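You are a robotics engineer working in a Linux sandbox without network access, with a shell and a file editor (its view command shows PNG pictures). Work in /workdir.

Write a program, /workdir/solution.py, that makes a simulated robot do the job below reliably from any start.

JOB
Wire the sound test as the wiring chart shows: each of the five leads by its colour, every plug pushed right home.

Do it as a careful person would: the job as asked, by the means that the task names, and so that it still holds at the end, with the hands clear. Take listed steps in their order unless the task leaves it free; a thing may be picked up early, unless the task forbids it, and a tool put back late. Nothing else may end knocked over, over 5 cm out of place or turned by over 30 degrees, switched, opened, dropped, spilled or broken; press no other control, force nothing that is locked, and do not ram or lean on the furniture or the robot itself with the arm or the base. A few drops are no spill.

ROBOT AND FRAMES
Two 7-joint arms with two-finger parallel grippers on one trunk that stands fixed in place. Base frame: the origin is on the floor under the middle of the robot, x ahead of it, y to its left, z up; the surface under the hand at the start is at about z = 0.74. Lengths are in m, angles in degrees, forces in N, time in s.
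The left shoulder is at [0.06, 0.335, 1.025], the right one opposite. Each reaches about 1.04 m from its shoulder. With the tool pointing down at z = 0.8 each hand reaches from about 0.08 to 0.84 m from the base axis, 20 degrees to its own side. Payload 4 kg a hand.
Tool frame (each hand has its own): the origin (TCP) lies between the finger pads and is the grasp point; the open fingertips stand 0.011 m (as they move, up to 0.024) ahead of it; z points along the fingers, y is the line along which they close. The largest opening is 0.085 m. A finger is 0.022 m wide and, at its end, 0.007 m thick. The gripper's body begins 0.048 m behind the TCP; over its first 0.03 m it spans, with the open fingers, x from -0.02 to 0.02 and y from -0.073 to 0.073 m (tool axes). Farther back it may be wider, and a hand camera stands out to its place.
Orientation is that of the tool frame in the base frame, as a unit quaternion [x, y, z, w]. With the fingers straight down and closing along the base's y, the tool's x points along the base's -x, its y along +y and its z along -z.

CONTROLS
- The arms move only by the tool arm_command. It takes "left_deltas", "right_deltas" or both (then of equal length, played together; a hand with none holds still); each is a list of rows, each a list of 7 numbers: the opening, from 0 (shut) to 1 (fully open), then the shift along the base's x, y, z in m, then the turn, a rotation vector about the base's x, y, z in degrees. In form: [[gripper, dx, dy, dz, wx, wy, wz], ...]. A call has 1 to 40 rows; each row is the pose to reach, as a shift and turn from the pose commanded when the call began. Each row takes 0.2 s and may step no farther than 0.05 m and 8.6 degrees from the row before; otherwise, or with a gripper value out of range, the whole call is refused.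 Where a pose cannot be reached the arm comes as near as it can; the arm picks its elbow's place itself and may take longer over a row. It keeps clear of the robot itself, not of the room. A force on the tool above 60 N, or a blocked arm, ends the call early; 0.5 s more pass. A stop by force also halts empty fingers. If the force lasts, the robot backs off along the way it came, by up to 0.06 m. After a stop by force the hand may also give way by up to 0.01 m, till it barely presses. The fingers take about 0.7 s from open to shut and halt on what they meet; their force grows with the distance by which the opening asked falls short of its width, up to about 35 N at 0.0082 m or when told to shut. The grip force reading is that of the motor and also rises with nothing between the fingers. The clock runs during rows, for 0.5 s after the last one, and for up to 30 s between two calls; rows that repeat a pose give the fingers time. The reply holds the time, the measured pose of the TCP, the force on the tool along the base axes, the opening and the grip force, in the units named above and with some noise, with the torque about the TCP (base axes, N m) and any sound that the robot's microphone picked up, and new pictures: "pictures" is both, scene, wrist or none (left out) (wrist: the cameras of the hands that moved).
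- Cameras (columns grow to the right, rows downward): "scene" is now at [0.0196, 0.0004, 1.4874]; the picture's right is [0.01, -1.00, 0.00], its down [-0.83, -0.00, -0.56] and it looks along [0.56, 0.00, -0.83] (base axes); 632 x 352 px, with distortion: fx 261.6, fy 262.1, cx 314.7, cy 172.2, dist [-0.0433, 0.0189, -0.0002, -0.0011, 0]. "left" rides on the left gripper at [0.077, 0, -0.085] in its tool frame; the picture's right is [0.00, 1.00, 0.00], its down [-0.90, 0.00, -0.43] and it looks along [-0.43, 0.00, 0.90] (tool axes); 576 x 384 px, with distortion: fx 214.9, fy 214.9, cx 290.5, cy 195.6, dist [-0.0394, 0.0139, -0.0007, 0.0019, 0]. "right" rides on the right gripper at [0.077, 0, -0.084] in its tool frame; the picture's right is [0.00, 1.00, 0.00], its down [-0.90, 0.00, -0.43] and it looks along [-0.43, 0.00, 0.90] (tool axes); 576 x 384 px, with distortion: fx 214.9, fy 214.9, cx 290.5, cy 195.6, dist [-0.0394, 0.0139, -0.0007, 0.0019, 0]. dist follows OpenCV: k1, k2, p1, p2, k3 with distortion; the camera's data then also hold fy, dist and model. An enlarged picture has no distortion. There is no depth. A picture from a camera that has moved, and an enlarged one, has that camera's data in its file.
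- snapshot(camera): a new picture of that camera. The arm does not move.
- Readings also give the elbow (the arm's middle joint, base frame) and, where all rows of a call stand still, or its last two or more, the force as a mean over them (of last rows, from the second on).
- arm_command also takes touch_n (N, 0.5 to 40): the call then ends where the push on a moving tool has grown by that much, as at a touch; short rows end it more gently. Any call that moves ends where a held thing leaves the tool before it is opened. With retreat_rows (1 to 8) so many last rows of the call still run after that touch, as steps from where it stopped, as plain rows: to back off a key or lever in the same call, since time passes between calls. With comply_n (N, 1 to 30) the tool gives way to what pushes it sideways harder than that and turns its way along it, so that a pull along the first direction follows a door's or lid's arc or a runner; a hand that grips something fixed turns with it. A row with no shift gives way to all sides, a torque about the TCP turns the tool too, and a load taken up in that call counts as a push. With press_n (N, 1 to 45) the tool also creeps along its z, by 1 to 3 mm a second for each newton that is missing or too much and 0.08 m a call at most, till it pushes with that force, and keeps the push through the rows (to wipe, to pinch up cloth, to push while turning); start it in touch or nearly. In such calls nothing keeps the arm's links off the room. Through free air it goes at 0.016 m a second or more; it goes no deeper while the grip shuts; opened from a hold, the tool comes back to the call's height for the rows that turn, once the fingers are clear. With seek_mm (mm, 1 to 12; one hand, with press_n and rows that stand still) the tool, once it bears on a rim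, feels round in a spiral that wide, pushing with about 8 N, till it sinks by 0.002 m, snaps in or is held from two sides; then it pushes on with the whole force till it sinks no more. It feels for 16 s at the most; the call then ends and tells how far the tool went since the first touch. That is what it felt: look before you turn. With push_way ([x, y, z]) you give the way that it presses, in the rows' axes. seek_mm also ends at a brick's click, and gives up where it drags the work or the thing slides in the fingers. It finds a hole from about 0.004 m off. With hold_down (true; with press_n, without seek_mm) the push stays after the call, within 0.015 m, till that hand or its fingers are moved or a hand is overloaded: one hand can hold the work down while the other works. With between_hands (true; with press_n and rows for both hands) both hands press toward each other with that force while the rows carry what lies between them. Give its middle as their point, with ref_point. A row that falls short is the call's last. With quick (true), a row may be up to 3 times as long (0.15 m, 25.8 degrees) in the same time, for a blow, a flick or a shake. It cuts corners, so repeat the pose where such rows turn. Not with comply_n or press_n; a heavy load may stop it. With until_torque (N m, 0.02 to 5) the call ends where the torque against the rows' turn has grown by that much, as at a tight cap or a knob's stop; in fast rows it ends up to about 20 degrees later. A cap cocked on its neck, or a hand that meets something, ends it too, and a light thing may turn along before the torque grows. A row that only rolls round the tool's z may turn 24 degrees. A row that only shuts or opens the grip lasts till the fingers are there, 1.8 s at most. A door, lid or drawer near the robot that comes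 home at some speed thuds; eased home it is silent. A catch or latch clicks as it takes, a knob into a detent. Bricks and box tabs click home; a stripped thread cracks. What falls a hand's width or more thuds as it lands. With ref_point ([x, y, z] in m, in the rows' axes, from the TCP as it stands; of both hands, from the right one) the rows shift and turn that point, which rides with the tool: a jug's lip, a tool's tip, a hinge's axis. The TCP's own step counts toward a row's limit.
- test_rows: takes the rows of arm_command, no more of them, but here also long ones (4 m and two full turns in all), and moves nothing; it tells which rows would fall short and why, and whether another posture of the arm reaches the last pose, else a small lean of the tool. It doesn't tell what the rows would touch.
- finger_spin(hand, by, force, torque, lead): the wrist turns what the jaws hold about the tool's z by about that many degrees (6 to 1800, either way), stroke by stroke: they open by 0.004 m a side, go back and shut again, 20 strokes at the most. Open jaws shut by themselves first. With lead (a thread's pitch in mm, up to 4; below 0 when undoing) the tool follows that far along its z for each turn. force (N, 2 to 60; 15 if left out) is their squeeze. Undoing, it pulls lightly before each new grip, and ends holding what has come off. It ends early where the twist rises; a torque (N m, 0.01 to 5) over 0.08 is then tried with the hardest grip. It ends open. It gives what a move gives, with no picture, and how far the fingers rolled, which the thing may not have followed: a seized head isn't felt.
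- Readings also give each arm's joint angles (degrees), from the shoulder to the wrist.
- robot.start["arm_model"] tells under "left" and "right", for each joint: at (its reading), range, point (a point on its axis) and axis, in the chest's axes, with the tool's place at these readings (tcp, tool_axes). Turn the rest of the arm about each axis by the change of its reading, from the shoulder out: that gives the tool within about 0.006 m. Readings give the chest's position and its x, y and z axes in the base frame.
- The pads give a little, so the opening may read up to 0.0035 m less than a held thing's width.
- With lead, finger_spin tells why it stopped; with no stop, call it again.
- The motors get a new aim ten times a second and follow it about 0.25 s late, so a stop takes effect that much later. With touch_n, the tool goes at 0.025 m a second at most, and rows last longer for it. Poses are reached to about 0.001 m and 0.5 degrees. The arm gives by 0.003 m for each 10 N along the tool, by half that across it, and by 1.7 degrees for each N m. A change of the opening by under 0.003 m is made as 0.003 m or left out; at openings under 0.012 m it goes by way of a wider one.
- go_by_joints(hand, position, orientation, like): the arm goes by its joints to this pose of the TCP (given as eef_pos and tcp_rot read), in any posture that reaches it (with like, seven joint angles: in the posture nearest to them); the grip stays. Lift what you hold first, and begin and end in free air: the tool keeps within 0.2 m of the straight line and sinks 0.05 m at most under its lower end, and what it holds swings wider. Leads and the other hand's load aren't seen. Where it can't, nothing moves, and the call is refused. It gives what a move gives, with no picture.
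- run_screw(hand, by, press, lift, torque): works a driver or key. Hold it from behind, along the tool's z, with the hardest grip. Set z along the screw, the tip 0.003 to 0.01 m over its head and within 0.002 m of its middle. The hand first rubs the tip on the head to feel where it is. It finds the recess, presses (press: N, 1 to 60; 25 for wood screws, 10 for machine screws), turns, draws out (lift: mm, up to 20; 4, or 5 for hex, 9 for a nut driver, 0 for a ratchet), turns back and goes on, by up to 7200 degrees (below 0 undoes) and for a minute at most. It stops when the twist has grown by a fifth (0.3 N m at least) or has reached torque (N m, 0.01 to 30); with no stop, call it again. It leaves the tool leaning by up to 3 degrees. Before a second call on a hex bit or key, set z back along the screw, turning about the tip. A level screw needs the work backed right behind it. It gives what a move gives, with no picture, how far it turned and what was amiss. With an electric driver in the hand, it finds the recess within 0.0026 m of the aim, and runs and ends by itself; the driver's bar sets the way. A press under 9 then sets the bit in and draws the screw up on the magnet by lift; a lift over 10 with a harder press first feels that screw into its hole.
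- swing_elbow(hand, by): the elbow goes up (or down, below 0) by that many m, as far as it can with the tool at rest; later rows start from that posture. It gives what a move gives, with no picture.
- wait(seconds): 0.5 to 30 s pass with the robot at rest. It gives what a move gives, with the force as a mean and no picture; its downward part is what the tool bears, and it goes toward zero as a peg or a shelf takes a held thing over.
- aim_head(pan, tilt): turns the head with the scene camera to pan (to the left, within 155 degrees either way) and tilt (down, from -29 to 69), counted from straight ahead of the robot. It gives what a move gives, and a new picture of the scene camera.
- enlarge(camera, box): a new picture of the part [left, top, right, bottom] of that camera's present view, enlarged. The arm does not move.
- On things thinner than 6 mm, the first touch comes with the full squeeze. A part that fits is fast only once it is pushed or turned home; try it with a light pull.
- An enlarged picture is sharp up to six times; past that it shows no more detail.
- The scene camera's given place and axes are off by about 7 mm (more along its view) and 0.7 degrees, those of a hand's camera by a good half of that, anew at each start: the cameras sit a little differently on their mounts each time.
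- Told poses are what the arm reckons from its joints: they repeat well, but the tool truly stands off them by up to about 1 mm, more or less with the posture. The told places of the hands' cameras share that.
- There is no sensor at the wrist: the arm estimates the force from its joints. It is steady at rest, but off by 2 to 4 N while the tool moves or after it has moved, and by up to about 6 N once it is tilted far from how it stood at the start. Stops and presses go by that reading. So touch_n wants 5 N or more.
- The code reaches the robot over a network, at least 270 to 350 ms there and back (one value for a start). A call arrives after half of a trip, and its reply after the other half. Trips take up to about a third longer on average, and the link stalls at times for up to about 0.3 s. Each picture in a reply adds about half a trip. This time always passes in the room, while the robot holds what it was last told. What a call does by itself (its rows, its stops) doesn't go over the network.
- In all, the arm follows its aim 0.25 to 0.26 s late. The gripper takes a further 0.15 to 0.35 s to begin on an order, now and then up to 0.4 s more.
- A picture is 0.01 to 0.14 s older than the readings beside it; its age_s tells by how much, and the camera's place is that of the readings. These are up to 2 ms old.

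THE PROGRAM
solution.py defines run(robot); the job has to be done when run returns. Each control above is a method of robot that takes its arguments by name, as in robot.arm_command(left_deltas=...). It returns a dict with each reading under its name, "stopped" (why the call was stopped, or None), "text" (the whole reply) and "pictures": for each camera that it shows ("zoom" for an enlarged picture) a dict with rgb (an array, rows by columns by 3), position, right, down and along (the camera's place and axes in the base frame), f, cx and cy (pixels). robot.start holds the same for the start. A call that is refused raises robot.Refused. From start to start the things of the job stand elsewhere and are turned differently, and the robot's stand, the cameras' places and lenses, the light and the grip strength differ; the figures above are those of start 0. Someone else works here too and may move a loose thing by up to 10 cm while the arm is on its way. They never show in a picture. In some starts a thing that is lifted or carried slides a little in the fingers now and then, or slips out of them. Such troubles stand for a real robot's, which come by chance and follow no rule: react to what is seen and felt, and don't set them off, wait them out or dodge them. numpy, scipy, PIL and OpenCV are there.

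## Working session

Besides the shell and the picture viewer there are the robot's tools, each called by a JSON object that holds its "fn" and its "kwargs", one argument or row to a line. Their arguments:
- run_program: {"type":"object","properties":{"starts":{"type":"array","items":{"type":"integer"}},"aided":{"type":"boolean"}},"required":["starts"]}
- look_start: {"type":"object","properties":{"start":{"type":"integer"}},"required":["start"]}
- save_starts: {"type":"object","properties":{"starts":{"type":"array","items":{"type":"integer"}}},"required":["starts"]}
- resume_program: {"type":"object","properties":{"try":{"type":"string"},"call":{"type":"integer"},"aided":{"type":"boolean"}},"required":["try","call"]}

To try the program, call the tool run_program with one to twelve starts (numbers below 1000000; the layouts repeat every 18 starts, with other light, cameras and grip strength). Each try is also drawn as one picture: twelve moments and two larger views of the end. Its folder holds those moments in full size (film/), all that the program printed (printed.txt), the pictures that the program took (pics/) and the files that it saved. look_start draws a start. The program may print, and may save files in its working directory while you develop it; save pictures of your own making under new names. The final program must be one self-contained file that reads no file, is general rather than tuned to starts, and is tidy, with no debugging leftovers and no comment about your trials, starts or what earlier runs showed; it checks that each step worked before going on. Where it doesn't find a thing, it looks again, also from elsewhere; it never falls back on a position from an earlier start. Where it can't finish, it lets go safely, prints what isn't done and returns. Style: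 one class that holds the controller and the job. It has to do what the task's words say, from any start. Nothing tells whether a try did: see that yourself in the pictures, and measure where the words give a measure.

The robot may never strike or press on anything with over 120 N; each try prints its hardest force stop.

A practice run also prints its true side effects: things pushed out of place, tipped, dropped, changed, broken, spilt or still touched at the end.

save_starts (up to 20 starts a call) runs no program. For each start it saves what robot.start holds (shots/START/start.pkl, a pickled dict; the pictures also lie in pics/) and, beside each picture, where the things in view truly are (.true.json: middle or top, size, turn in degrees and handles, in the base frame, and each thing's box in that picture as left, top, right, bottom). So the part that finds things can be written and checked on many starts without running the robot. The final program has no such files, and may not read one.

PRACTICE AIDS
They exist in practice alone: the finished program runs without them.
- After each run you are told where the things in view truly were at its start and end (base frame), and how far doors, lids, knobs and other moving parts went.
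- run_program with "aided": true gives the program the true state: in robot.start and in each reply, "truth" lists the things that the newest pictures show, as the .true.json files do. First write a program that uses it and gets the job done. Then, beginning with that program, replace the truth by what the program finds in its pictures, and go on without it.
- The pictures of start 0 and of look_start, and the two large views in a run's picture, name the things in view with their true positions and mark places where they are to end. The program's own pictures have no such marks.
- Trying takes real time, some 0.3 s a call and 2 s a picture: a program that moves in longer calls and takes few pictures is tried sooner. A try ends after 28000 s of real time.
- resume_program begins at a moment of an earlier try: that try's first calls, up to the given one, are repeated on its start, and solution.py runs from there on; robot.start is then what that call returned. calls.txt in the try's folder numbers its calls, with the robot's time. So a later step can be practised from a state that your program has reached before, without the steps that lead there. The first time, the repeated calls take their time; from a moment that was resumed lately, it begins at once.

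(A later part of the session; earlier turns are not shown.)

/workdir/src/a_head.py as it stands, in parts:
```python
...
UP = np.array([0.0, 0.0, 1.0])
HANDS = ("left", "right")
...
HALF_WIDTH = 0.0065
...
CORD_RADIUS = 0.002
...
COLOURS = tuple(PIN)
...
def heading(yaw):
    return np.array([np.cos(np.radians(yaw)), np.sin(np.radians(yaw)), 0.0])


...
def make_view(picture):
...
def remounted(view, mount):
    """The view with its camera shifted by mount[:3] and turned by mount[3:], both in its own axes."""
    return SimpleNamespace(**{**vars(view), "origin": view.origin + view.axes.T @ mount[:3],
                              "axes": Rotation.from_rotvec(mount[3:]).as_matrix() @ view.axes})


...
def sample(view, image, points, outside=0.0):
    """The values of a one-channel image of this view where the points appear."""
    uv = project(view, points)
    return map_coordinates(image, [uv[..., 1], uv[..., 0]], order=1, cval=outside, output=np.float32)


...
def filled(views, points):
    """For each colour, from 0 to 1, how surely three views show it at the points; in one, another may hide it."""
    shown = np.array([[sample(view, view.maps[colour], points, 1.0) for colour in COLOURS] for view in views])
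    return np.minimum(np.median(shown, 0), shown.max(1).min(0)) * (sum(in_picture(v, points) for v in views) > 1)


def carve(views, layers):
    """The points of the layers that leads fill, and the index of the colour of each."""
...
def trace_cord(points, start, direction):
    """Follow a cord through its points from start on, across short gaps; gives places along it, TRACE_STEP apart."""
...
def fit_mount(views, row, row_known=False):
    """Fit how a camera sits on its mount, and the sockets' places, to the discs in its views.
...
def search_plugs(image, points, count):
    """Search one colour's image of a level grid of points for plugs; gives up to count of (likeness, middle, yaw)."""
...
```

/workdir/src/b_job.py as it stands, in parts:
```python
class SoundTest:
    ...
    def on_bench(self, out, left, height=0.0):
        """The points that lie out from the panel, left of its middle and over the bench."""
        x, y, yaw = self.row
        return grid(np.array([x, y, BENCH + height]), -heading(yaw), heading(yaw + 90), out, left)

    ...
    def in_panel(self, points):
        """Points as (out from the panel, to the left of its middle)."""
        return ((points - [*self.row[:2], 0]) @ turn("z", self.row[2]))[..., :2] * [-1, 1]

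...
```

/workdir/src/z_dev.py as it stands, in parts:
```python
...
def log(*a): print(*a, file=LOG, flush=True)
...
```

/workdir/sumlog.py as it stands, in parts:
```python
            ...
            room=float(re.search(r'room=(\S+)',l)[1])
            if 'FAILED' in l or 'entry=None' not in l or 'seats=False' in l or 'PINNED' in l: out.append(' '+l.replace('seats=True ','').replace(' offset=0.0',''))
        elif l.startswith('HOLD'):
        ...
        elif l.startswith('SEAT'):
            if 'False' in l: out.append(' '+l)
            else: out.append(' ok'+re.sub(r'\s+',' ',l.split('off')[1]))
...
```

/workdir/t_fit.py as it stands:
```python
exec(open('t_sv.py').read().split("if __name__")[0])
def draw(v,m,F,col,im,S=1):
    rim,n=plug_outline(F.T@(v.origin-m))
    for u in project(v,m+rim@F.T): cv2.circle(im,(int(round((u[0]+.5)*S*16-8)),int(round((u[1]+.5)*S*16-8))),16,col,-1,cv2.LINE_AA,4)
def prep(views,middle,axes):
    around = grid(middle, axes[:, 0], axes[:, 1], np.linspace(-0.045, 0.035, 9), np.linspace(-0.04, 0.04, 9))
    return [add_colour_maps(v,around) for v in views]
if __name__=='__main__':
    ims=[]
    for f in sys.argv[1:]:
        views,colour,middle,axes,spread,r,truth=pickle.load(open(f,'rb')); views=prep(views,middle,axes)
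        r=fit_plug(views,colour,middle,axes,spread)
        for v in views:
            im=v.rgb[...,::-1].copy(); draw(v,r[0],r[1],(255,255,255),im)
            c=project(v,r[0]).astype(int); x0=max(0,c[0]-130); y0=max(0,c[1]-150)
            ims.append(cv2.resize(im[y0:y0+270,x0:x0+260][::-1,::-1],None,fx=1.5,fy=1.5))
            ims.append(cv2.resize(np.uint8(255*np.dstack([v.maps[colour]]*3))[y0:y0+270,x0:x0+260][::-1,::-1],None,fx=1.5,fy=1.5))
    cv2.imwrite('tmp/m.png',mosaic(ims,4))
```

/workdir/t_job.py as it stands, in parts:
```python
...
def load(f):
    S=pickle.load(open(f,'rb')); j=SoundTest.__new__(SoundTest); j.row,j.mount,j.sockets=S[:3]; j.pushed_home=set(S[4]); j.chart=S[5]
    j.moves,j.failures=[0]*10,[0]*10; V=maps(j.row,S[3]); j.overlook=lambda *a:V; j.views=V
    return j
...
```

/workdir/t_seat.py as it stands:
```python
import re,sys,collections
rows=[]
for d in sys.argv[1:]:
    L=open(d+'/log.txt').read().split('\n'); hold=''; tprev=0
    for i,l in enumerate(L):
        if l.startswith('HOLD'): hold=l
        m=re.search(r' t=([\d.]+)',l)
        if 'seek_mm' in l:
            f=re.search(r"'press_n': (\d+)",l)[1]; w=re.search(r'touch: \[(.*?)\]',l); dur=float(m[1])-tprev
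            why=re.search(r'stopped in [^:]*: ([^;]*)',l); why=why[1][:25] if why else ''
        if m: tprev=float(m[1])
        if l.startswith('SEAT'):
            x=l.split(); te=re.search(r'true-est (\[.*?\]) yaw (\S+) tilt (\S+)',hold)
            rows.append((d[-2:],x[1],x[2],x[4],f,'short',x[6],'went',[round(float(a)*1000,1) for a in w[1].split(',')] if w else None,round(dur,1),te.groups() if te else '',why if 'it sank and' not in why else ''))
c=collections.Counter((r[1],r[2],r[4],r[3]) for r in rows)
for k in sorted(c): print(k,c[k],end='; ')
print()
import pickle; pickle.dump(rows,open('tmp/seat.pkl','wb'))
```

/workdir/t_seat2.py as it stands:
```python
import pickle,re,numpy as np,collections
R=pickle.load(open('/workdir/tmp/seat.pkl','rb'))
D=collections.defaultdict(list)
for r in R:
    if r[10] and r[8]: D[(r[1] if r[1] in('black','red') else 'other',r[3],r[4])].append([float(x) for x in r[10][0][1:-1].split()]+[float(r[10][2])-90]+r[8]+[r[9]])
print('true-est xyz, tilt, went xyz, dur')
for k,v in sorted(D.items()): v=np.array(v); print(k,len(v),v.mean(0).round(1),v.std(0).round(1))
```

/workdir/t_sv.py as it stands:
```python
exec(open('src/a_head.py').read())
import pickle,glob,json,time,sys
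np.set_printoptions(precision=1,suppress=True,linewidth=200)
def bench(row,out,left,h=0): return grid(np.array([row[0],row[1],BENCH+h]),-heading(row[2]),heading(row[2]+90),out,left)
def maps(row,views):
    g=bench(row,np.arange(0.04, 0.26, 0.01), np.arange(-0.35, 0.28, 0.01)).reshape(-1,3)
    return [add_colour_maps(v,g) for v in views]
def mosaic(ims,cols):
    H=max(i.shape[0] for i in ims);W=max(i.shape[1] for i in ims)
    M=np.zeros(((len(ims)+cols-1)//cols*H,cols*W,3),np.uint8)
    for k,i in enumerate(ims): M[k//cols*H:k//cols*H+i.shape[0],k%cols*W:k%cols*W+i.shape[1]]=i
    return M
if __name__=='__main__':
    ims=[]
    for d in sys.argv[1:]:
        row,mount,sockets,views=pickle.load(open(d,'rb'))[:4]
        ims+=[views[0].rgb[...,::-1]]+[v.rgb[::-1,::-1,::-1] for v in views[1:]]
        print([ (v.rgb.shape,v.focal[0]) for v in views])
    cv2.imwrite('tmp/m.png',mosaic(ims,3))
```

```bash
cd /workdir
cat > t_hstat.py <<'E'
import re,sys,numpy as np,collections
D=collections.defaultdict(list)
for d in sys.argv[1:]:
    L=open(d+'/log.txt').read().split('\n'); n=0
    for l in L:
        if l.startswith('STEP'): col=l.split()[2]; n=0; fit=None
        if l.startswith('FIT'):
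            m=re.search(r'rot \[(.*?)\] match (\S+) true-est \[(.*?)\] yaw (\S+) tilt (\S+)',l)
            if m: fit=[float(x) for x in m[3].split()]+[-float(m[1].split()[1]),float(m[5])-90]
        if l.startswith('PICK') and fit and abs(fit[4])<2: D['table',col].append(fit)
        if l.startswith('HOLD'):
            m=re.search(r'match (\S+) .* tilt (\S+) \[.*?\] true-est \[(.*?)\] yaw (\S+) tilt (\S+)',l); n+=1
            if m and l.split()[1]=='True': D['hold%d'%n,col].append([float(x) for x in m[3].split()]+[float(m[2]),float(m[5])-90,float(m[5])-90-float(m[2]),float(m[4]),float(m[1])])
print('true-est xyz | est tilt, true tilt, (true-est, yaw, match)')
for k,v in sorted(D.items()): v=np.array(v); print(k,len(v),v.mean(0).round(1),v.std(0).round(1))
E
python3 t_hstat.py runs/014_start*; cat t_hfit.py; cat t_hall.py
```

```text
true-est xyz | est tilt, true tilt, (true-est, yaw, match)
('hold1', 'black') 113 [-2.3 -0.6  0.6  2.9  1.1 -1.7  0.1  0.8] [0.9 0.6 1.  1.9 2.  1.2 0.3 0. ]
('hold1', 'blue') 23 [-0.7 -0.4 -0.2  2.5  3.5  1.  -0.   1. ] [0.9 0.8 0.8 0.9 1.1 0.9 0.4 0. ]
('hold1', 'green') 23 [ 0.4 -0.2 -1.1  1.1  2.9  1.8 -0.   1. ] [0.9 0.9 1.2 1.3 1.3 1.2 0.4 0. ]
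('hold1', 'red') 24 [ 0.4 -0.4 -1.3  1.2  3.3  2.2  0.1  0.9] [0.7 0.6 1.3 3.8 4.3 1.1 0.3 0. ]
('hold1', 'yellow') 23 [-0.6 -0.2 -0.3  1.8  2.9  1.  -0.   1. ] [0.9 0.9 1.1 1.6 1.9 0.9 0.2 0. ]
('hold2', 'black') 99 [-2.6 -0.7  0.9  0.3 -2.3 -2.5  0.   0.9] [0.8 0.6 1.1 1.  1.2 1.1 0.  0. ]
('hold2', 'blue') 1 [-2.  -1.  -1.9 -2.  -1.   1.   0.   1. ] [0. 0. 0. 0. 0. 0. 0. 0.]
('hold2', 'green') 2 [-1.7 -1.5  0.4 -1.6 -1.5  0.2  0.   1. ] [0.3 0.2 0.  0.5 0.5 0.  0.  0. ]
('hold2', 'red') 2 [-0.9 -0.2 -2.2 -2.4 -1.5  0.8  0.   0.9] [0.5 0.6 0.5 0.8 0.5 0.4 0.  0.1]
('hold2', 'yellow') 1 [-2.4 -0.9  1.5 -1.7 -3.  -1.3  0.   1. ] [0. 0. 0. 0. 0. 0. 0. 0.]
('table', 'black') 142 [-1.2 -0.5  0.2 -1.4 -0.1] [0.7 0.6 0.6 0.7 0.3]
('table', 'blue') 28 [ 0.5 -0.1 -1.1 -3.4  0. ] [0.9 0.9 0.6 0.9 0. ]
('table', 'green') 33 [ 0.3 -0.2 -1.2 -2.6 -0. ] [1.  0.9 1.  1.6 0.2]
('table', 'red') 37 [ 0.2 -0.5 -1.6 -2.8  0. ] [0.7 0.4 0.7 1.2 0. ]
('table', 'yellow') 23 [-0.1 -0.3 -0.8 -2.9  0. ] [1.  1.  0.8 1.4 0. ]
exec(open('t_fit.py').read().split("if __name__=='__main__':\n    ims=[]\n    for f")[0])
ims=[]
for f in sys.argv[1:]:
    v,hold,at,axes,truth,socket=pickle.load(open(f,'rb'))
    m=at+axes@hold.middle; a=axes@hold.ahead; F=np.c_[a,axes[:,1],np.cross(a,axes[:,1])]
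    add_colour_maps(v,grid(m,a,axes[:,1],np.linspace(-.04,-.025,4),np.linspace(-.025,.025,11)))
    t0=time.time()
    m2,F2,match=fit_held_plug(v,hold.colour,m,F)
    t=min([t for t in truth if t['name']==hold.colour+' plug'],key=lambda t:np.linalg.norm(t['centre']-m)); tl=np.radians(t['tilt']-90)
    d=np.array([np.cos(tl),0,np.sin(tl)]); P=PIN[hold.colour]; tm=t['centre']-d*(P-.01)/2
    print(f[5:],hold.colour,'match %.2f'%match,'moved',(m2-m)*1000,'tilt %.1f'%np.degrees(np.arcsin(F2[2,0])),t['tilt']-90,'true-est',(tm-m2)*1000,'tip',(tm+d*(.015+P)-m2-F2[:,0]*(.015+P))*1000,'was',(tm+d*(.015+P)-m-a*(.015+P))*1000)
    im=v.rgb[...,::-1].copy(); draw(v,m2,F2,(255,255,255),im); cv2.drawMarker(im,tuple(project(v,m2+F2[:,0]*(.015+P)).round().astype(int)),(0,255,255),0,8)
    c=project(v,m).astype(int); x0=max(0,c[0]-100)
    im=im[:,x0:x0+200][::-1,::-1].copy(); cv2.putText(im,f[5:],(4,14),0,.4,(0,255,255)); ims.append(im)
cv2.imwrite('tmp/m.png',mosaic(ims,min(8,len(ims))))
exec(open('t_sv.py').read().split("if __name__")[0])
rng=np.random.default_rng(0); R={}
files=[a for a in sys.argv[1:] if a.endswith('pkl')]
for a in sys.argv[1:]:
    if '=' in a: exec(a)
for f in files:
    v,hold,at,axes,truth,socket=pickle.load(open(f,'rb'))
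    if not truth: continue
    m=at+axes@hold.middle; a=axes@hold.ahead; F=np.c_[a,axes[:,1],np.cross(a,axes[:,1])]
    add_colour_maps(v,grid(m,a,axes[:,1],np.linspace(-.04,-.025,4),np.linspace(-.025,.025,11)))
    t=min([t for t in truth if t['name']==hold.colour+' plug'],key=lambda t:np.linalg.norm(t['centre']-m)); tl=np.radians(t['tilt']-90)
    d=np.array([np.cos(tl),0,np.sin(tl)]); P=PIN[hold.colour]; tip=t['centre']-d*(P-.01)/2+d*(.015+P)
    for k in range(5 if hold.colour=="black" else 2):
        m0=m+(k>0)*F@(rng.uniform(-1,1,3)*[.005,0,.004]); F0=F@turn('y',(k>0)*rng.uniform(-10,10))
        t0=time.time(); m2,F2,match=fit_held_plug(v,hold.colour,m0,F0); e=(tip-m2-F2[:,0]*(.015+P))*1000
        R.setdefault((hold.colour=='black',k>0),[]).append(np.r_[e,match])
        if abs(e[2])>3.5 or abs(e[0])>5: print(f[5:],k,hold.colour,'match %.2f'%match,'tip',e,'tilt %.1f'%np.degrees(np.arcsin(F2[2,0])),t['tilt']-90)
np.set_printoptions(precision=2)
for k,r in R.items(): r=np.array(r); print('black,slip',k,len(r),'mean',r.mean(0),'sd',r.std(0),'min match',r[:,3].min().round(2))
print(time.time()-t0)
```

```bash
cd /workdir && sed -i "s/if 'False' in l: out.append(' '+l)/if 'False' in l: out.append(' JAM'+l.split()[6])/" sumlog.py && python3 - <<'E'
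s=open('/workdir/sumlog.py').read()
s=s.replace("""if ('stopped' in l and 'it sank' not in l) or 'thud' in l or 'short' in l: out.append(' '+re.sub(r"\\{.*?\\}| F\\[.*?\\]|arm_command| t=\\S+|stopped in |the force on the tool changed.*",'',l.strip())[:200])""",
"""if "'touch_n': 6" in l and 'thud' not in l and 'left the tool' not in l: continue
            if ('stopped' in l and 'it sank' not in l) or 'thud' in l or 'short' in l: out.append(' '+l.split()[0]+(' touch' if 'tool changed' in l else ' '+re.sub(r"stopped in row \\d+ \\(\\w+ hand\\): |; the commanded.*",'',l[l.index('gap'):])[:110]))""")
s=s.replace("l.replace('seats=True ','').replace(' offset=0.0','')","re.sub(r'seats=True | offset=\\S+| gap=\\S+| tips=\\S+|left |right |entry=None |TOW \\[.*?\\]',lambda m:'TOW' if 'TOW' in m[0] else '',l)")
open('/workdir/sumlog.py','w').write(s)
E
python3 sumlog.py runs/014_start{30,28,25} | cut -c1-400
```

```text
== runs/014_start30
1:green9 ok [ 0.8 -0.1 2.4] | 2:red3 ok [ 0.7 -0.2 1.9] MISSING 4
5:blue5 ok [ 1.6 -0.5 0.8] MISSING 5
8:black1 HOLD True match 0.83 slid [ 1.1  1.  -1.6] tilt 4.6 [-3.   1.  23.7] true-est [-1.7 -0.5  2.2] yaw 0.0 tilt 92 JAM3.6 JAM-3.4 MISSING 4
11:red0 ok [0.7 0.4 2.2] | 12:black2 HOLD True match 0.85 slid [ 1.8  1.  -1.3] tilt 4.8 [-3.5  1.  23.6] true-est [-2.8 -0.4  2.8] yaw 0.0 tilt 92 JAM3.0 JAM-2.2
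13:black1 HOLD True match 0.85 slid [ 1.9  0.4 -1.7] tilt 6.2 [-3.   0.4 23.9] true-est [-1.7 -0.1  1.8] yaw 0.0 tilt 95 JAM2.8 JAM-4.5
14:black2 JAM1.9 JAM-3.8
15:black1 PICK ok shift=-12 yaw=11 seats=False tips=1.5 spare=24.5 room=23.8  DRAW [-39. -10.   0.] gap 0.0136
16:black2 PICK ok shift=-12 yaw=7 seats=False tips=1.5 spare=20.2 room=25.9  DRAW [-39.  10.   0.] gap 0.0136
17:green7 stage[0.08-0.24] | 18:yellow8 ok [0.3 0.6 2.2] MISSING 4
21:black1 HOLD True match 0.89 slid [ 2.8  0.8 -2.5] tilt 7.1 [-4.4  0.8 24.7] true-est [-3.6 -0.6  3.1] yaw 0.0 tilt 93 JAM3.8 JAM-2.3 MISSING 3
24:black2 JAM3.6 JAM-4.5 MISSING 4
27:black1 JAM1.7 JAM-3.2 MISSING 4
30:black1 PICK ok shift=10 yaw=3 seats=False tips=1.5 spare=41.0 room=41.0  DRAW [-40.  -0.   0.] gap 0.0136 MISSING 4
33:black1 ok [1.8 0.2 1.4]
== runs/014_start28
1:red3 JAM2.3 ok [1.7 0.3 1. ] | 2:green9 ok [1.2 0.3 1.8] | 3:blue5 ok [2.2 0.7 0.5] | 4:yellow4 ok [1.4 0.3 1.3] | 5:blue6 ok [1.3 0.3 1.2] | 6:black2 stage[0.1250.16] FIT 0.97 [3.8 0.3 0.7]
7:black1 JAM3.4 JAM3.4
8:black1 JAM4.1 JAM4.2
9:black1 PICK ok shift=-12 yaw=-9 seats=False tips=1.5 spare=35.0 room=41.0  DRAW [-40.  -0.   0.] gap 0.0136
10:green7 stage[0.095-0.24] | 11:yellow8 HOLD True match 0.96 slid [ 2.9  1.1 -1.3] tilt 3.8 [-4.3  1.1 22. ] true-est [-2.1 -1.1  0.8] yaw 0.0 tilt 94 ok [2.1 0.4 1. ] | 12:green7 ok [0.5 0.6 2.4] | 13:black2 stage[0.110.275] PICK ok shift=-2 yaw=-33 offset=-0.0 tips=1.5 spare=23.8 room=41.0 PINNED
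14:red0 stage[0.0650.03] | 15:black2 HOLD True match 0.91 slid [ 2.3  0.4 -1.7] tilt 5.6 [-3.5  0.4 22.6] true-est [-3.9 -0.5  1.3] yaw 0.0 tilt 91 JAM4.6 JAM4.0
16:black2 JAM4.0 JAM3.4
17:black2 PICK ok shift=-12 yaw=-6 seats=False tips=1.5 spare=53.4 room=34.6  DRAW [-40.  -0.   0.] gap 0.0136
18:red0 stage[0.065-0.065] PICK ok shift=-6 yaw=-8 offset=0.5 tips=7.0 spare=41.0 room=2.9 PINNED
19:red0 FIT 0.77 [ 0.1  0.3 -0.5] HOLD True match 0.8 slid [ 2.2  0.4 -0. ] tilt -11.4 [-3.4  0.4 21.5] true-est [-0.4  0.2 -3. ] yaw 0.0 tilt 79 JAM4.4 JAM5.0
20:black1 JAM3.8 JAM4.3
21:black2 FIT 0.92 [4.2 1.2 0.7] JAM4.0 JAM3.6
22:red0 PICK ok shift=-126 yaw=-41 seats=False tips=7.6 spare=10.6 room=6.0 TOW PINNED
23:black1 JAM4.0 JAM4.1
24:black2 HOLD True match 0.89 slid [ 2.2  0.5 -1.2] tilt 5.9 [-3.8  0.5 22.4] true-est [-4.  -0.1  2. ] yaw 0.0 tilt 91 JAM4.4 JAM4.0
25:red0 PICK ok shift=10 yaw=-42 seats=False tips=1.5 spare=4.3 room=55.9  DRAW [ 10. -39.   0.] gap 0.0136 #463 touch
26:red0 FIT 0.94 [10.2 -0.1 -0.6]
27:red0 FIT 0.93 [10.  -0.7 -0.7]
28:red0 FIT 0.94 [10.2 -0.4 -0.7]
29:red0 FIT 0.94 [10.1 -0.7 -0.7]
30:red0 FIT 0.94 [10.2 -0.2 -0.6]
31:black1 PICK ok shift=10 yaw=26 seats=False tips=1.5 spare=41.0 room=41.0  DRAW [-40.  -0.   0.] gap 0.0136
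32:black2 PICK ok shift=-20 yaw=-6 seats=False tips=1.5 spare=41.0 room=18.2  DRAW [-39.  10.   0.] gap 0.0136
33:black2 JAM3.4 JAM4.5
34:black1 HOLD True match 0.8 slid [ 1.4  0.4 -1.4] tilt 4.6 [-3.3  0.4 22.2] true-est [-3.3 -0.5  0.7] yaw 0.0 tilt 91 JAM4.1 JAM4.6
35:black1 JAM3.4 JAM3.9
36:black2 FIT 0.97 [ 4.9 -1.2  0.4] JAM3.6 JAM4.1
37:black1 PICK ok shift=-20 yaw=24 seats=False tips=1.5 spare=30.1 room=41.0  DRAW [-40.  -0.   0.] gap 0.0136
38:black2 PICK ok shift=-28 yaw=-4 seats=False tips=1.5 spare=45.8 room=29.3  DRAW [-40.  -0.   0.] gap 0.0087
39:black2 JAM3.9 JAM3.9
40:black1 JAM4.0 JAM4.0
41:black1 JAM4.4 JAM3.7
42:black2 FIT 0.96 [5.  0.3 0.5] JAM4.2 JAM3.9
43:red0 FIT 0.94 [10.7 -1.  -0.7]
44:red0 FIT 0.93 [10.2 -0.4 -0.6]
45:red0 FIT 0.93 [10.1 -0.4 -0.6]
== runs/014_start25
1:green9 ok [1.2 0.4 1.1] | 2:red3 ok [1.6 0.4 1.9] | 3:blue6 stage[0.08-0.07] | 4:blue5 ok [2.2 0.2 0.9] | 5:yellow4 ok [1.3 0.8 1.5] | 6:blue6 ok [1.4 0.6 0.4] | 7:black2 stage[0.0650.195] | 8:red0 ok [0.6 0.7 1.1] | 9:black2 JAM1.9 JAM-1.3
10:black1 JAM3.0 JAM3.7
11:black1 JAM3.2 JAM-0.9
12:black2 JAM2.5 JAM3.0
13:black1 PICK ok shift=-12 yaw=14 seats=False tips=1.5 spare=23.1 room=22.6  DRAW [-35. -20.   0.] gap 0.0137
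14:black2 PICK ok shift=-12 yaw=5 seats=False tips=1.5 spare=11.1 room=27.7  DRAW [-40.  -0.   0.] gap 0.0137
15:green7 stage[0.065-0.24] | 16:yellow8 ok [1.8 0.5 0.6] | 17:green7 ok [0.8 1.1 2.2] | 18:black1 JAM3.1 JAM3.3
19:black2 JAM1.9 JAM1.3
20:black1 JAM2.1 JAM-3.7
21:black2 JAM3.6 JAM3.6
22:black1 PICK ok shift=10 yaw=11 seats=False tips=1.5 spare=27.6 room=29.1  DRAW [-35. -20.   0.] gap 0.0137
23:black1 JAM2.5 ok [6.1 0.7 0.6] | 24:black2 PICK ok shift=10 yaw=11 seats=False tips=1.5 spare=16.1 room=31.4  DRAW [-20.  35.   0.] gap 0.0137
25:black2 JAM3.2 JAM3.1
26:black2 JAM2.6 JAM2.3
27:black2 PICK ok shift=-20 yaw=18 seats=False tips=3.1 spare=14.2 room=21.1  DRAW [-28.  28.   0.] gap 0.0137
28:black2 JAM3.4 JAM3.0
29:black2 HOLD True match 0.78 slid [0.5 0.2 1.6] tilt -6.2 [-6.4  0.2 23.2] true-est [-2.9  0.6  0.8] yaw 1.0 tilt 82 ok [ 4.1 0.7 -0.8]
```

```bash
cd /workdir && cat t_job.py; cat t_sv.py | head -30; grep "loose" runs/014_start30/log.txt | head -4; python3 - <<'E'
import pickle,cv2,numpy as np
S=pickle.load(open('runs/014_start30/survey3.pkl','rb'))
ims=[v.rgb[...,::-1] for v in S[3]]
print([i.shape for i in ims])
W=max(i.shape[1] for i in ims[:1])
top=cv2.resize(ims[0],None,fx=1152/ims[0].shape[1],fy=1152/ims[0].shape[1])
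h=384
bot=np.hstack([cv2.resize(i,(576,h)) for i in ims[1:]])
cv2.imwrite('tmp/m.png',np.vstack([top,bot]))
E
```

```text
exec(open('t_sv.py').read().split("if __name__")[0]); exec(open('src/b_job.py').read())
log=print
def gtext(g): return ' '.join(f'{k}={v if v is None or k in ("seats", "yaw") else round(float(v) * 1000, 1)}' for k, v in vars(g).items() if k not in ('place', 'tow', 'merit')) + ('' if g.tow is None else f' TOW {np.round(g.tow * 1000)}')
def load(f):
    S=pickle.load(open(f,'rb')); j=SoundTest.__new__(SoundTest); j.row,j.mount,j.sockets=S[:3]; j.pushed_home=set(S[4]); j.chart=S[5]
    j.moves,j.failures=[0]*10,[0]*10; V=maps(j.row,S[3]); j.overlook=lambda *a:V; j.views=V
    return j
def section(j,p,name):
    im=np.zeros((560,330,3),np.uint8)
    for pts,col in ((p.cords,(0,200,255)),(p.solids,(255,120,120))):
        L=(pts-p.middle)@turn('z',p.yaw)*1000
        for (x,y,z) in sorted(L.tolist(),key=lambda t:t[2]):
            if abs(y)<41 and abs(x)<42:
                cv2.circle(im,(int(165-y*4),int(170-x*4)),2,(np.array(col,float)*min(1,.5+z/60)).tolist(),-1)
                if abs(x+z*.18+2)<13: cv2.circle(im,(int(165-y*4),int(530-z*4)),2,col,-1)
    cv2.rectangle(im,(165-26,170-60),(165+26,170+60),(255,255,255)); cv2.rectangle(im,(165-26,530-26),(165+26,530+26),(255,255,255))
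    cv2.putText(im,name,(4,14),0,.45,(255,255,255)); return im
if __name__=='__main__':
    ims=[]
    for a in sys.argv[1:]:
        f,*s=a.split(':'); j=load(f); t0=time.time(); P=j.survey()
        if P: q,spot=choose_step(P,j.cords); print(f[5:],len(P),len(j.wired),'->',q.colour,q.socket,spot,'%.1fs'%(time.time()-t0))
        for p in P:
            if str(p.socket) in s or p.grasp.entry is not None or not p.grasp.seats:
                ims.append(section(j,p,f[5:].replace('survey','').replace('.pkl','')+f' {p.colour}{p.socket}')); print('   ',p.colour,p.socket,'%.2f'%p.likeness,p.places[1]*1000,p.yaw,'shift %.0f'%((p.grasp.place-p.middle)@heading(p.yaw)*1000),gtext(p.grasp),is_pinned(p))
    if ims: cv2.imwrite('tmp/m.png',mosaic(ims,5))
exec(open('src/a_head.py').read())
import pickle,glob,json,time,sys
np.set_printoptions(precision=1,suppress=True,linewidth=200)
def bench(row,out,left,h=0): return grid(np.array([row[0],row[1],BENCH+h]),-heading(row[2]),heading(row[2]+90),out,left)
def maps(row,views):
    g=bench(row,np.arange(0.04, 0.26, 0.01), np.arange(-0.35, 0.28, 0.01)).reshape(-1,3)
    return [add_colour_maps(v,g) for v in views]
def mosaic(ims,cols):
    H=max(i.shape[0] for i in ims);W=max(i.shape[1] for i in ims)
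    M=np.zeros(((len(ims)+cols-1)//cols*H,cols*W,3),np.uint8)
    for k,i in enumerate(ims): M[k//cols*H:k//cols*H+i.shape[0],k%cols*W:k%cols*W+i.shape[1]]=i
    return M
if __name__=='__main__':
    ims=[]
    for d in sys.argv[1:]:
        row,mount,sockets,views=pickle.load(open(d,'rb'))[:4]
        ims+=[views[0].rgb[...,::-1]]+[v.rgb[::-1,::-1,::-1] for v in views[1:]]
        print([ (v.rgb.shape,v.focal[0]) for v in views])
    cv2.imwrite('tmp/m.png',mosaic(ims,3))
  loose: red0(116,133,8 0.88) red3(109,79,8 0.86) black1(109,280,12 0.89) black2(97,228,12 0.89) yellow4(65,-90,-8 0.81) yellow8(71,-144,-12 0.80) blue5(76,37,0 0.85) blue6(73,-17,0 0.86) green7(89,-227,-8 0.81) green9(95,-281,-12 0.78)
  loose: red0(116,133,8 0.89) red3(109,79,8 0.86) black1(109,280,12 0.90) black2(97,228,12 0.88) yellow4(65,-90,-8 0.82) yellow8(71,-144,-12 0.79) blue5(75,37,0 0.84) blue6(73,-17,0 0.85 COVERED) green7(90,-227,-12 0.82)
  loose: red0(117,133,8 0.80) black1(108,281,12 0.80) black2(97,228,12 0.80) blue5(73,-17,0 0.77)
  loose: red0(116,135,20 0.78) black1(97,228,12 0.80)
[(351, 632, 3), (384, 576, 3), (384, 576, 3)]
```

View /workdir/tmp/m.png

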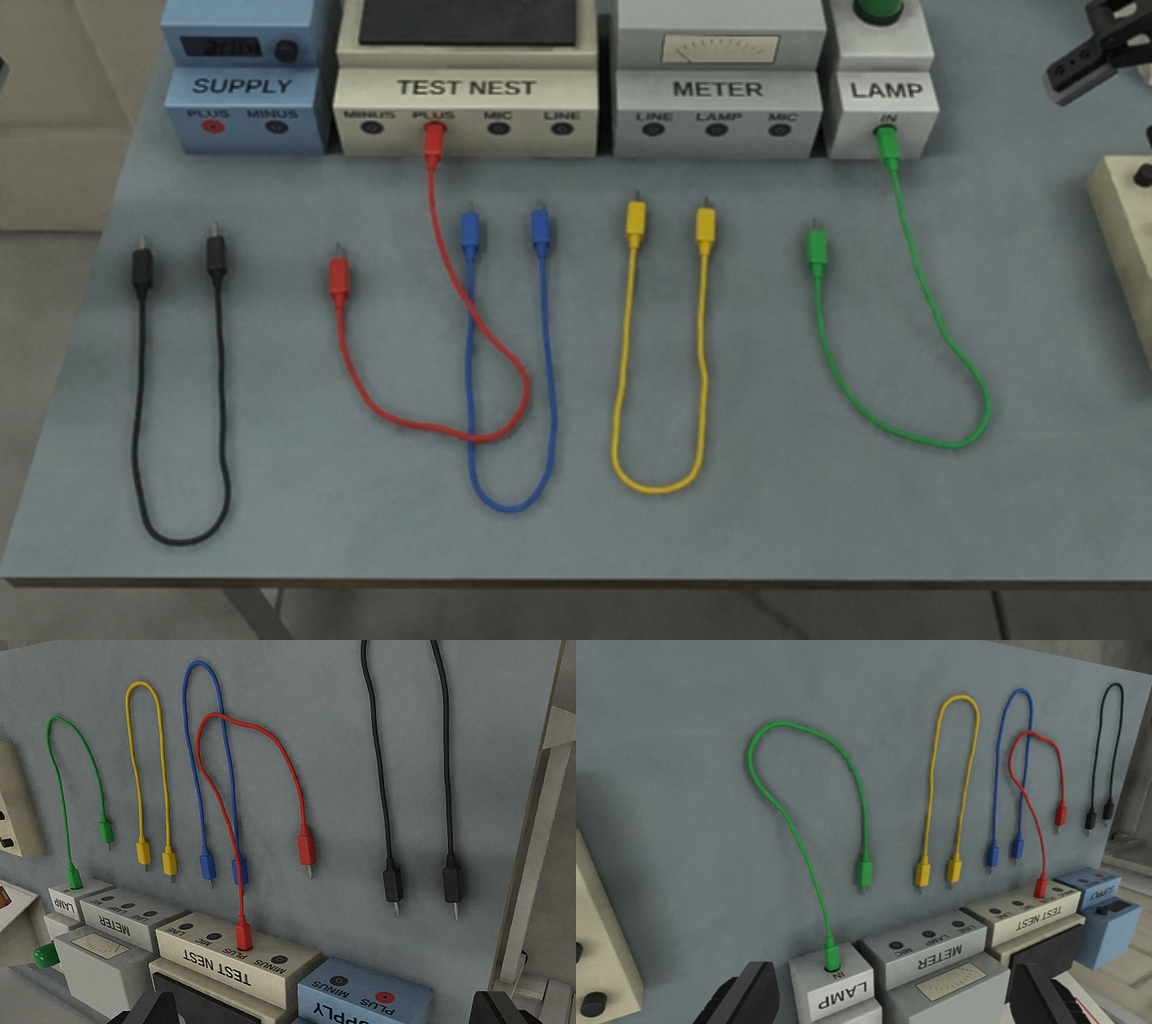

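```bash
cd /workdir && cat > t_dbg.py <<'E'
exec(open('t_job.py').read().split("if __name__=='__main__':\n    ims=[]\n    for a")[0])
for f in sys.argv[1:]:
    j=load(f); V=j.views
    area=j.on_bench(np.arange(0.008,.27,.001),np.arange(-.42,.32,.001))
    cloud,colours=carve(V,(area[::2,::2]+h*UP for h in np.arange(.002,.058,.002)))
    print(f,[int((colours==k).sum()) for k in range(5)])
    for k,c in enumerate(COLOURS):
        pts=area+HALF_WIDTH*UP; im=filled(V,pts)[k]; fo=search_plugs(im,pts,2)
        print('  ',c,[(round(l,2),(j.in_panel(m)*1000).round().tolist(),y,len(trace_cord(cloud[colours==k],m-.02*heading(y),-heading(y)))) for l,m,y in fo])
pts=area+HALF_WIDTH*UP
ims=[np.uint8(255*np.max([sample(v,v.maps[c],pts) for c in COLOURS],0)) for v in V]
cv2.imwrite('tmp/m.png',cv2.resize(np.dstack(ims)[:,::-1],None,fx=1.6,fy=1.6))
E
python3 t_dbg.py runs/014_start30/survey{4,5,3}.pkl
```

```text
runs/014_start30/survey4.pkl [2045, 1301, 1262, 1152, 1535]
   red [(0.82, [116.0, 133.0], 8.0, 9)]
   black [(0.82, [96.0, 228.0], 12.0, 9), (0.79, [109.0, 281.0], 16.0, 9)]
   yellow [(0.74, [71.0, -144.0], -8.0, 3), (0.74, [65.0, -90.0], -4.0, 3)]
   blue [(0.8, [73.0, -16.0], 4.0, 9), (0.53, [76.0, 39.0], 8.0, 7)]
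   green [(0.8, [89.0, -227.0], -8.0, 5)]
runs/014_start30/survey5.pkl [1935, 1389, 1221, 946, 1441]
   red [(0.8, [117.0, 133.0], 8.0, 3)]
   black [(0.8, [97.0, 228.0], 12.0, 9), (0.8, [108.0, 281.0], 12.0, 11)]
   yellow [(0.7, [64.0, -90.0], -8.0, 3), (0.68, [72.0, -143.0], -12.0, 5)]
   blue [(0.77, [73.0, -17.0], 0.0, 3)]
   green [(0.74, [90.0, -226.0], -12.0, 5)]
runs/014_start30/survey3.pkl [2142, 1663, 1411, 1313, 1475]
   red [(0.89, [116.0, 133.0], 8.0, 11)]
   black [(0.91, [97.0, 228.0], 12.0, 11), (0.87, [108.0, 281.0], 12.0, 15)]
   yellow [(0.82, [65.0, -90.0], -8.0, 7), (0.79, [71.0, -144.0], -12.0, 9)]
   blue [(0.85, [72.0, -17.0], 0.0, 11), (0.63, [76.0, 37.0], 4.0, 10)]
   green [(0.82, [90.0, -227.0], -12.0, 7)]
```

View /workdir/tmp/m.png

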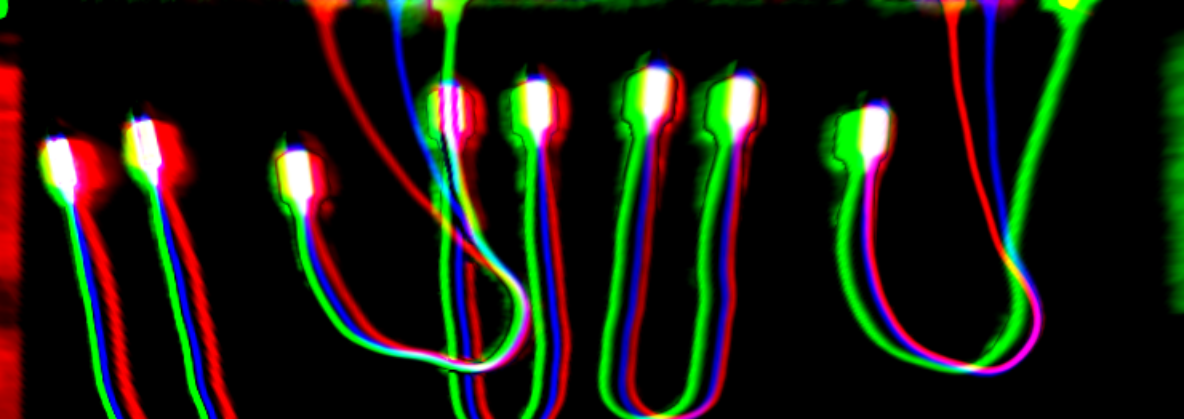

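```bash
cd /workdir && sed -n 305,352p src/a_head.py; cat > t_align.py <<'E'
exec(open('t_job.py').read().split("if __name__=='__main__':\n    ims=[]\n    for a")[0])
def shifts(j,V):
    pts=j.on_bench(np.arange(0.12,.27,.001),np.arange(-.42,.32,.001),CORD_RADIUS)
    out=[]
    for c in ('black','red','blue','yellow','green'):
        I=[sample(v,v.maps[c],pts) for v in V]; row=[]
        for k in (1,2):
            b=I[k][8:-8,8:-8]; m=cv2.matchTemplate(I[0],b,cv2.TM_CCORR); p=m[8]; i=p.argmax()
            row.append(round(float((p*(np.arange(17)-8))[max(0,i-1):i+2].sum()/(p[max(0,i-1):i+2].sum()+1e-9)),0))
        out.append(row)
    return np.array(out).T.astype(int).tolist()
if __name__=='__main__':
  for f in sys.argv[1:]:
    j=load(f); print(f[5:],*shifts(j,j.views),'z sockets',[round(float(j.sockets[h][:,2].mean()*1000),1) for h in HANDS], np.round((j.sockets['left']-j.sockets['right']).mean(0)*1000,1))
E
python3 t_align.py runs/014_start*/survey1.pkl runs/009_start*/survey1.pkl runs/014_start30/survey{3,4,5}.pkl
```

```text
        middle += circle[1:]
    if likeness < 0.75 or (np.abs(miss) < 0.0005).mean() < 0.7:
        return None
    return guess + (middle - half) @ np.array([left, UP]) * step


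def fit_mount(views, row, row_known=False):
    """Fit how a camera sits on its mount, and the sockets' places, to the discs in its views.

    Gives the mount, the sockets, how often each was seen and the mean miss (m); or None.
    """
    mount, sockets, left = np.zeros(6), row_points(*row), heading(row[2] + 90)
    origins, axes = np.array([v.origin for v in views]), np.array([v.axes for v in views])
    unknowns = np.zeros(40)
    row_spread = np.array([0.0003, 0.0003, 0.0003, 0.05] if row_known else [0.03, 0.03, 0.005, 3.0])
    spread = np.r_[[0.006] * 3, [0.009] * 3, row_spread, [0.0002 if row_known else 0.001] * 30]

    def places(values):
        shifted = row_points(row[0] + values[6], row[1] + values[7], row[2] + values[9])
        return shifted + UP * values[8] + values[10:].reshape(10, 3)

    for search in (0.02, 0.008, 0.003):
        seen = []
        for k, view in enumerate(remounted(v, mount) for v in views):
            for i, socket in enumerate(sockets):
                if row_known or np.linalg.norm(socket - view.origin) < 0.34:
                    disc = find_disc(view, socket, left, search)
                    if disc is not None:
                        seen.append((k, i, view.axes @ unit(disc - view.origin)))
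        if len(seen) < 6:
            return None
        ks, which, rays = (np.array(column) for column in zip(*seen))

        def misses(values):
            q = np.einsum("nij,nj->ni", axes[ks], places(values)[which] - origins[ks]) - values[:3]
            return np.cross(Rotation.from_rotvec(values[3:6]).apply(q), rays)

        def costs(scaled):
            miss = misses(scaled * spread) / 0.0003
            return np.r_[(miss / (1 + (miss ** 2).sum(1, keepdims=True)) ** 0.25).ravel(), scaled]

        unknowns = least_squares(costs, unknowns / spread).x * spread
        mount, sockets = unknowns[:6], places(unknowns)
    return mount, sockets, np.bincount(which, minlength=10), np.linalg.norm(misses(unknowns), axis=1).mean()


def read_chart(view):
    """The colours of the chart's ten dots from left to right, or None."""
014_start23/survey1.pkl [0, 0, -1, 0, 5] [-3, -1, 0, -1, -1] z sockets [779.7, 780.3] [ 2.3  0.5 -0.6]
014_start24/survey1.pkl [1, 1, 2, 4, 2] [-2, -1, -2, -3, -1] z sockets [780.6, 781.0] [ 0.8 -0.5 -0.3]
014_start25/survey1.pkl [0, 1, 2, 4, 1] [2, 1, 0, -1, 0] z sockets [781.1, 780.1] [-0.9  0.3  0.9]
014_start26/survey1.pkl [-1, 0, 1, 3, 1] [1, 1, 0, -1, 1] z sockets [778.7, 779.5] [ 0.7  1.3 -0.8]
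014_start27/survey1.pkl [-2, -1, 0, 1, 3] [-3, -1, -1, -1, -3] z sockets [780.5, 781.2] [ 0.   0.6 -0.7]
014_start28/survey1.pkl [-2, 1, 0, 1, 2] [-5, -3, -2, -1, 0] z sockets [781.8, 780.2] [ 0.  -1.3  1.6]
014_start29/survey1.pkl [1, 2, 0, 3, 0] [-1, -1, 1, -1, 0] z sockets [778.9, 780.9] [-0.9  0.  -2. ]
014_start30/survey1.pkl [-2, -3, -4, -6, -8] [3, 1, 1, 0, -1] z sockets [779.5, 776.2] [-1.3  1.5  3.3]
014_start31/survey1.pkl [-1, 1, 3, 3, 3] [-3, -3, -2, -1, 0] z sockets [782.2, 780.6] [1.7 0.  1.6]
014_start32/survey1.pkl [0, 0, 2, 3, 4] [-4, -3, -1, -1, 1] z sockets [779.9, 781.9] [ 0.8  0.7 -2. ]
014_start33/survey1.pkl [1, 1, 1, 1, 4] [-3, -2, -2, -1, -2] z sockets [780.4, 780.0] [-0.9 -0.4  0.5]
014_start34/survey1.pkl [0, 2, 4, 5, 4] [0, -1, -2, -1, 0] z sockets [782.1, 781.0] [-0.1 -0.   1.1]
009_start1/survey1.pkl [-1, 0, 0, 3, 2] [0, 0, -1, -2, 0] z sockets [779.7, 780.7] [-0.1  1.5 -1. ]
009_start2/survey1.pkl [-1, 0, 2, 0, 3] [1, 1, 0, 1, 0] z sockets [781.3, 780.6] [1.2 1.  0.7]
009_start3/survey1.pkl [2, 3, 2, 2, 2] [2, 1, 2, 1, -2] z sockets [778.2, 777.9] [ 0.6 -0.2  0.2]
009_start4/survey1.pkl [0, 0, 1, 1, 2] [1, 0, -1, -1, 0] z sockets [779.7, 780.0] [ 0.3  1.4 -0.3]
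014_start30/survey3.pkl [-2, -1, -5, -6, -8] [3, -2, 1, 0, -2] z sockets [779.5, 776.2] [-1.3  1.5  3.3]
014_start30/survey4.pkl [-1, -1, -3, -5, -6] [5, -1, 3, 2, -1] z sockets [779.5, 776.2] [-1.3  1.5  3.3]
014_start30/survey5.pkl [-2, 0, -5, -7, -8] [2, -2, 0, -1, -3] z sockets [779.5, 776.2] [-1.3  1.5  3.3]
```

```bash
cd /workdir && ls runs/014_start30/pics | head -20; cat runs/014_start30/pics/$(ls runs/014_start30/pics | grep json | sed -n 5p); head -22 runs/014_start30/log.txt | cut -c1-150; du -sh runs; df -h . | tail -1
```

```text
000_left.json
000_left.png
000_right.json
000_right.png
000_scene.json
000_scene.png
004_scene.json
004_scene.png
005_zoom.json
005_zoom.png
006_left.json
006_left.png
007_left.json
007_left.png
009_left.json
009_left.png
010_left.json
010_left.png
012_left.json
012_left.png
{"position": [0.0263, -0.0001, 1.4958], "right": [-0.0013, -1.0, 0.0], "down": [-0.7656, 0.001, -0.6433], "along": [0.6433, -0.0008, -0.7656], "f": 800.7, "cx": 354.4, "cy": 379.6, "age_s": 0.104}    #1 arm_command {'left_deltas': 7} t=2.2 p[0.3601, 0.3999, 1.0005] F[1.5, -2.6, 0.6] gap 0.0852 
    #2 arm_command {'right_deltas': 8} t=5.8 p[0.3601, -0.3999, 1.0007] F[1.0, 3.3, 0.3] gap 0.0852 
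    #3 aim_head {'pan': 0, 'tilt': 50} t=7.5 
    #4 enlarge {'camera': 'scene', 'box': [194, 57, 409, 148]} t=None 
    #5 arm_command {'left_deltas': 8, 'pictures': 'wrist'} t=11.6 p[0.4673, 0.2087, 0.8601] F[2.3, -2.2, -0.9] gap 0.0852 
    #6 arm_command {'left_deltas': 4, 'pictures': 'wrist'} t=13.4 p[0.5075, 0.2088, 0.8145] F[0.6, -0.1, 1.7] gap 0.0852 
    #7 arm_command {'left_deltas': 7, 'pictures': 'wrist'} t=15.9 p[0.4767, 0.1053, 0.8292] F[2.4, -0.5, -0.2] gap 0.0852 
    #8 arm_command {'left_deltas': 12, 'pictures': 'wrist'} t=19.4 p[0.4773, 0.1523, 0.8305] F[1.7, -2.8, 1.5] gap 0.0852 
    #9 arm_command {'left_deltas': 8, 'pictures': 'wrist'} t=22.0 p[0.4855, 0.0383, 0.8307] F[2.1, 0.7, -0.7] gap 0.0852 
    #10 arm_command {'left_deltas': 12} t=26.5 p[0.4158, 0.3511, 0.9996] F[3.6, -4.1, -1.2] gap 0.0852 
    #11 arm_command {'right_deltas': 10, 'pictures': 'wrist'} t=29.4 p[0.4636, -0.131, 0.8597] F[1.8, 0.1, 0.9] gap 0.0852 
    #12 arm_command {'right_deltas': 4, 'pictures': 'wrist'} t=31.4 p[0.5049, -0.1318, 0.8144] F[1.6, 1.7, 1.1] gap 0.0852 
    #13 arm_command {'right_deltas': 7, 'pictures': 'wrist'} t=33.8 p[0.4759, -0.0281, 0.8305] F[0.8, 0.4, 0.6] gap 0.0852 
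    #14 arm_command {'right_deltas': 12, 'pictures': 'wrist'} t=37.2 p[0.475, -0.0745, 0.8299] F[1.5, 1.4, -0.3] gap 0.0852 
    #15 arm_command {'right_deltas': 8, 'pictures': 'wrist'} t=39.8 p[0.4854, 0.0391, 0.8305] F[0.9, -0.2, 0.8] gap 0.0852 
    #16 arm_command {'right_deltas': 13} t=44.3 p[0.4164, -0.3095, 0.9994] F[1.1, 0.5, 1.1] gap 0.0852 
    #17 enlarge {'camera': 'scene', 'box': [206, 158, 405, 216]} t=None 
    #18 enlarge {'camera': 'scene', 'box': [178, 189, 455, 277]} t=None 
    #19 enlarge {'camera': 'left', 'box': [125, 57, 416, 249]} t=None 
    #20 enlarge {'camera': 'right', 'box': [83, 52, 447, 265]} t=None 
  loose: red0(116,133,8 0.88) red3(109,79,8 0.86) black1(109,280,12 0.89) black2(97,228,12 0.89) yellow4(65,-90,-8 0.81) yellow8(71,-144,-12 0.80) blu
STEP 1 green 9 seat None
2.5G	runs
/dev/vda        252G  3.9G   78G   5% /
```

```bash
cd /workdir && cat runs/014_start30/pics/006_left.json; echo; cat runs/014_start30/pics/000_left.json; echo; cat > t_cal2.py <<'E'
exec(open('t_align.py').read().split("if __name__=='__main__':\n  for f")[0])
import os
def pic(f):
    d=json.load(open(f[:-3]+'json')); d['rgb']=cv2.imread(f)[...,::-1].copy(); return make_view(d)
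def calviews(d,h): return [pic(f) for f in sorted(glob.glob(f'{d}/pics/0[01]*_{h}.png'))[1:6]]
def unmount(v,m):
    ax=Rotation.from_rotvec(m[3:]).as_matrix().T@v.axes
    return SimpleNamespace(**{**vars(v),'axes':ax,'origin':v.origin-ax.T@m[:3]})
if __name__=='__main__':
  for d in sys.argv[1:]:
    j=load(d+'/survey1.pkl'); V=list(j.views); txt=''
    for k,h in enumerate(HANDS):
        fit=fit_mount(calviews(d,h),j.row); V[k+1]=remounted(unmount(V[k+1],j.mount[h]),fit[0])
        x=fit[1][:,0].mean()*1000; y=fit[1][0,1]*1000
        txt+=f' {h[0]} dx {(x-22+25)%50-25:.1f} dy {(y-20+25)%50-25:.1f} dz {fit[1][:,2].mean()*1000-780.3:.1f} miss {fit[3]*1000:.2f} m {np.r_[fit[0][:3]*1000,np.degrees(fit[0][3:])]}'
    print(d[-2:],txt,*shifts(j,V))
E
python3 t_cal2.py runs/014_start{23,24,28,30,31,33,34}
```

```text
{"position": [0.371, 0.2094, 0.9225], "right": [0.0108, 1.0, -0.0014], "down": [0.7611, -0.0074, 0.6486], "along": [0.6485, -0.0081, -0.7612], "f": 214.9, "cx": 290.5, "cy": 195.6, "fy": 214.9, "dist": [-0.0394, 0.0139, -0.0007, 0.0019, 0], "model": "radial", "age_s": 0.106}
{"position": [0.4121, 0.2353, 1.1176], "right": [0.0013, 1.0, 0.004], "down": [0.9013, -0.0029, 0.4331], "along": [0.4331, 0.0031, -0.9013], "f": 214.9, "cx": 290.5, "cy": 195.6, "fy": 214.9, "dist": [-0.0394, 0.0139, -0.0007, 0.0019, 0], "model": "radial", "age_s": 0.099}
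23  l dx 0.7 dy 0.6 dz -0.6 miss 0.07 m [-0.   3.9 -2.4 -0.5 -0.3 -0.4] r dx -1.6 dy -0.6 dz -0.8 miss 0.14 m [ 6.   1.7 10.3  0.2 -0.   0. ] [0, 0, -1, 0, 5] [-3, -1, 0, -1, -1]
24  l dx 0.7 dy 0.2 dz 0.3 miss 0.10 m [ 3.2 -2.8 -0.6 -0.1 -0.1 -0.1] r dx -0.2 dy 0.7 dz 0.4 miss 0.08 m [-1.1 -0.2  3.6  0.2 -0.1  0. ] [1, 1, 2, 4, 2] [-2, -1, -2, -3, -1]
28  l dx 0.3 dy -0.2 dz 1.5 miss 0.05 m [-1.   4.2 -3.5  0.2 -0.   0.4] r dx 0.2 dy 0.9 dz -0.3 miss 0.08 m [ 0.5  1.9  5.1  0.3 -0.8  0.4] [-2, 1, 0, 1, 2] [-5, -3, -2, -1, 0]
30  l dx 0.5 dy 0.3 dz -0.8 miss 0.18 m [ 0.3  0.4  3.8  0.4 -0.2  0.1] r dx 1.8 dy -0.5 dz -1.2 miss 0.06 m [ 1.7 -2.7  0.4  0.6  0.1  0.5] [-2, -3, -4, -6, -8] [-2, -2, -1, -1, -1]
31  l dx 0.3 dy 0.5 dz 1.9 miss 0.05 m [-2.   0.1  0.4 -0.1  0.3  0.3] r dx -2.0 dy 0.4 dz -2.7 miss 0.09 m [-0.5 -1.3 -2.8 -0.3 -0.   0.2] [-1, 1, 3, 3, 3] [2, 0, 0, 1, 1]
33  l dx -0.3 dy 1.0 dz 0.1 miss 0.06 m [-2.   0.4  2.1  0.1  0.4  0.4] r dx 0.3 dy 0.6 dz -3.0 miss 0.08 m [ 4.6  3.4 -0.8  0.4 -0.   0.1] [1, 1, 1, 1, 4] [1, 1, 0, -1, -2]
34  l dx 0.6 dy 1.1 dz 1.8 miss 0.07 m [ 0.8  2.  -1.5 -0.  -0.2  0.2] r dx 0.7 dy 0.8 dz -0.5 miss 0.11 m [-3.9 -1.4 -3.3  0.2 -0.3 -0.1] [0, 2, 4, 5, 4] [2, 0, 0, -1, 0]
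```

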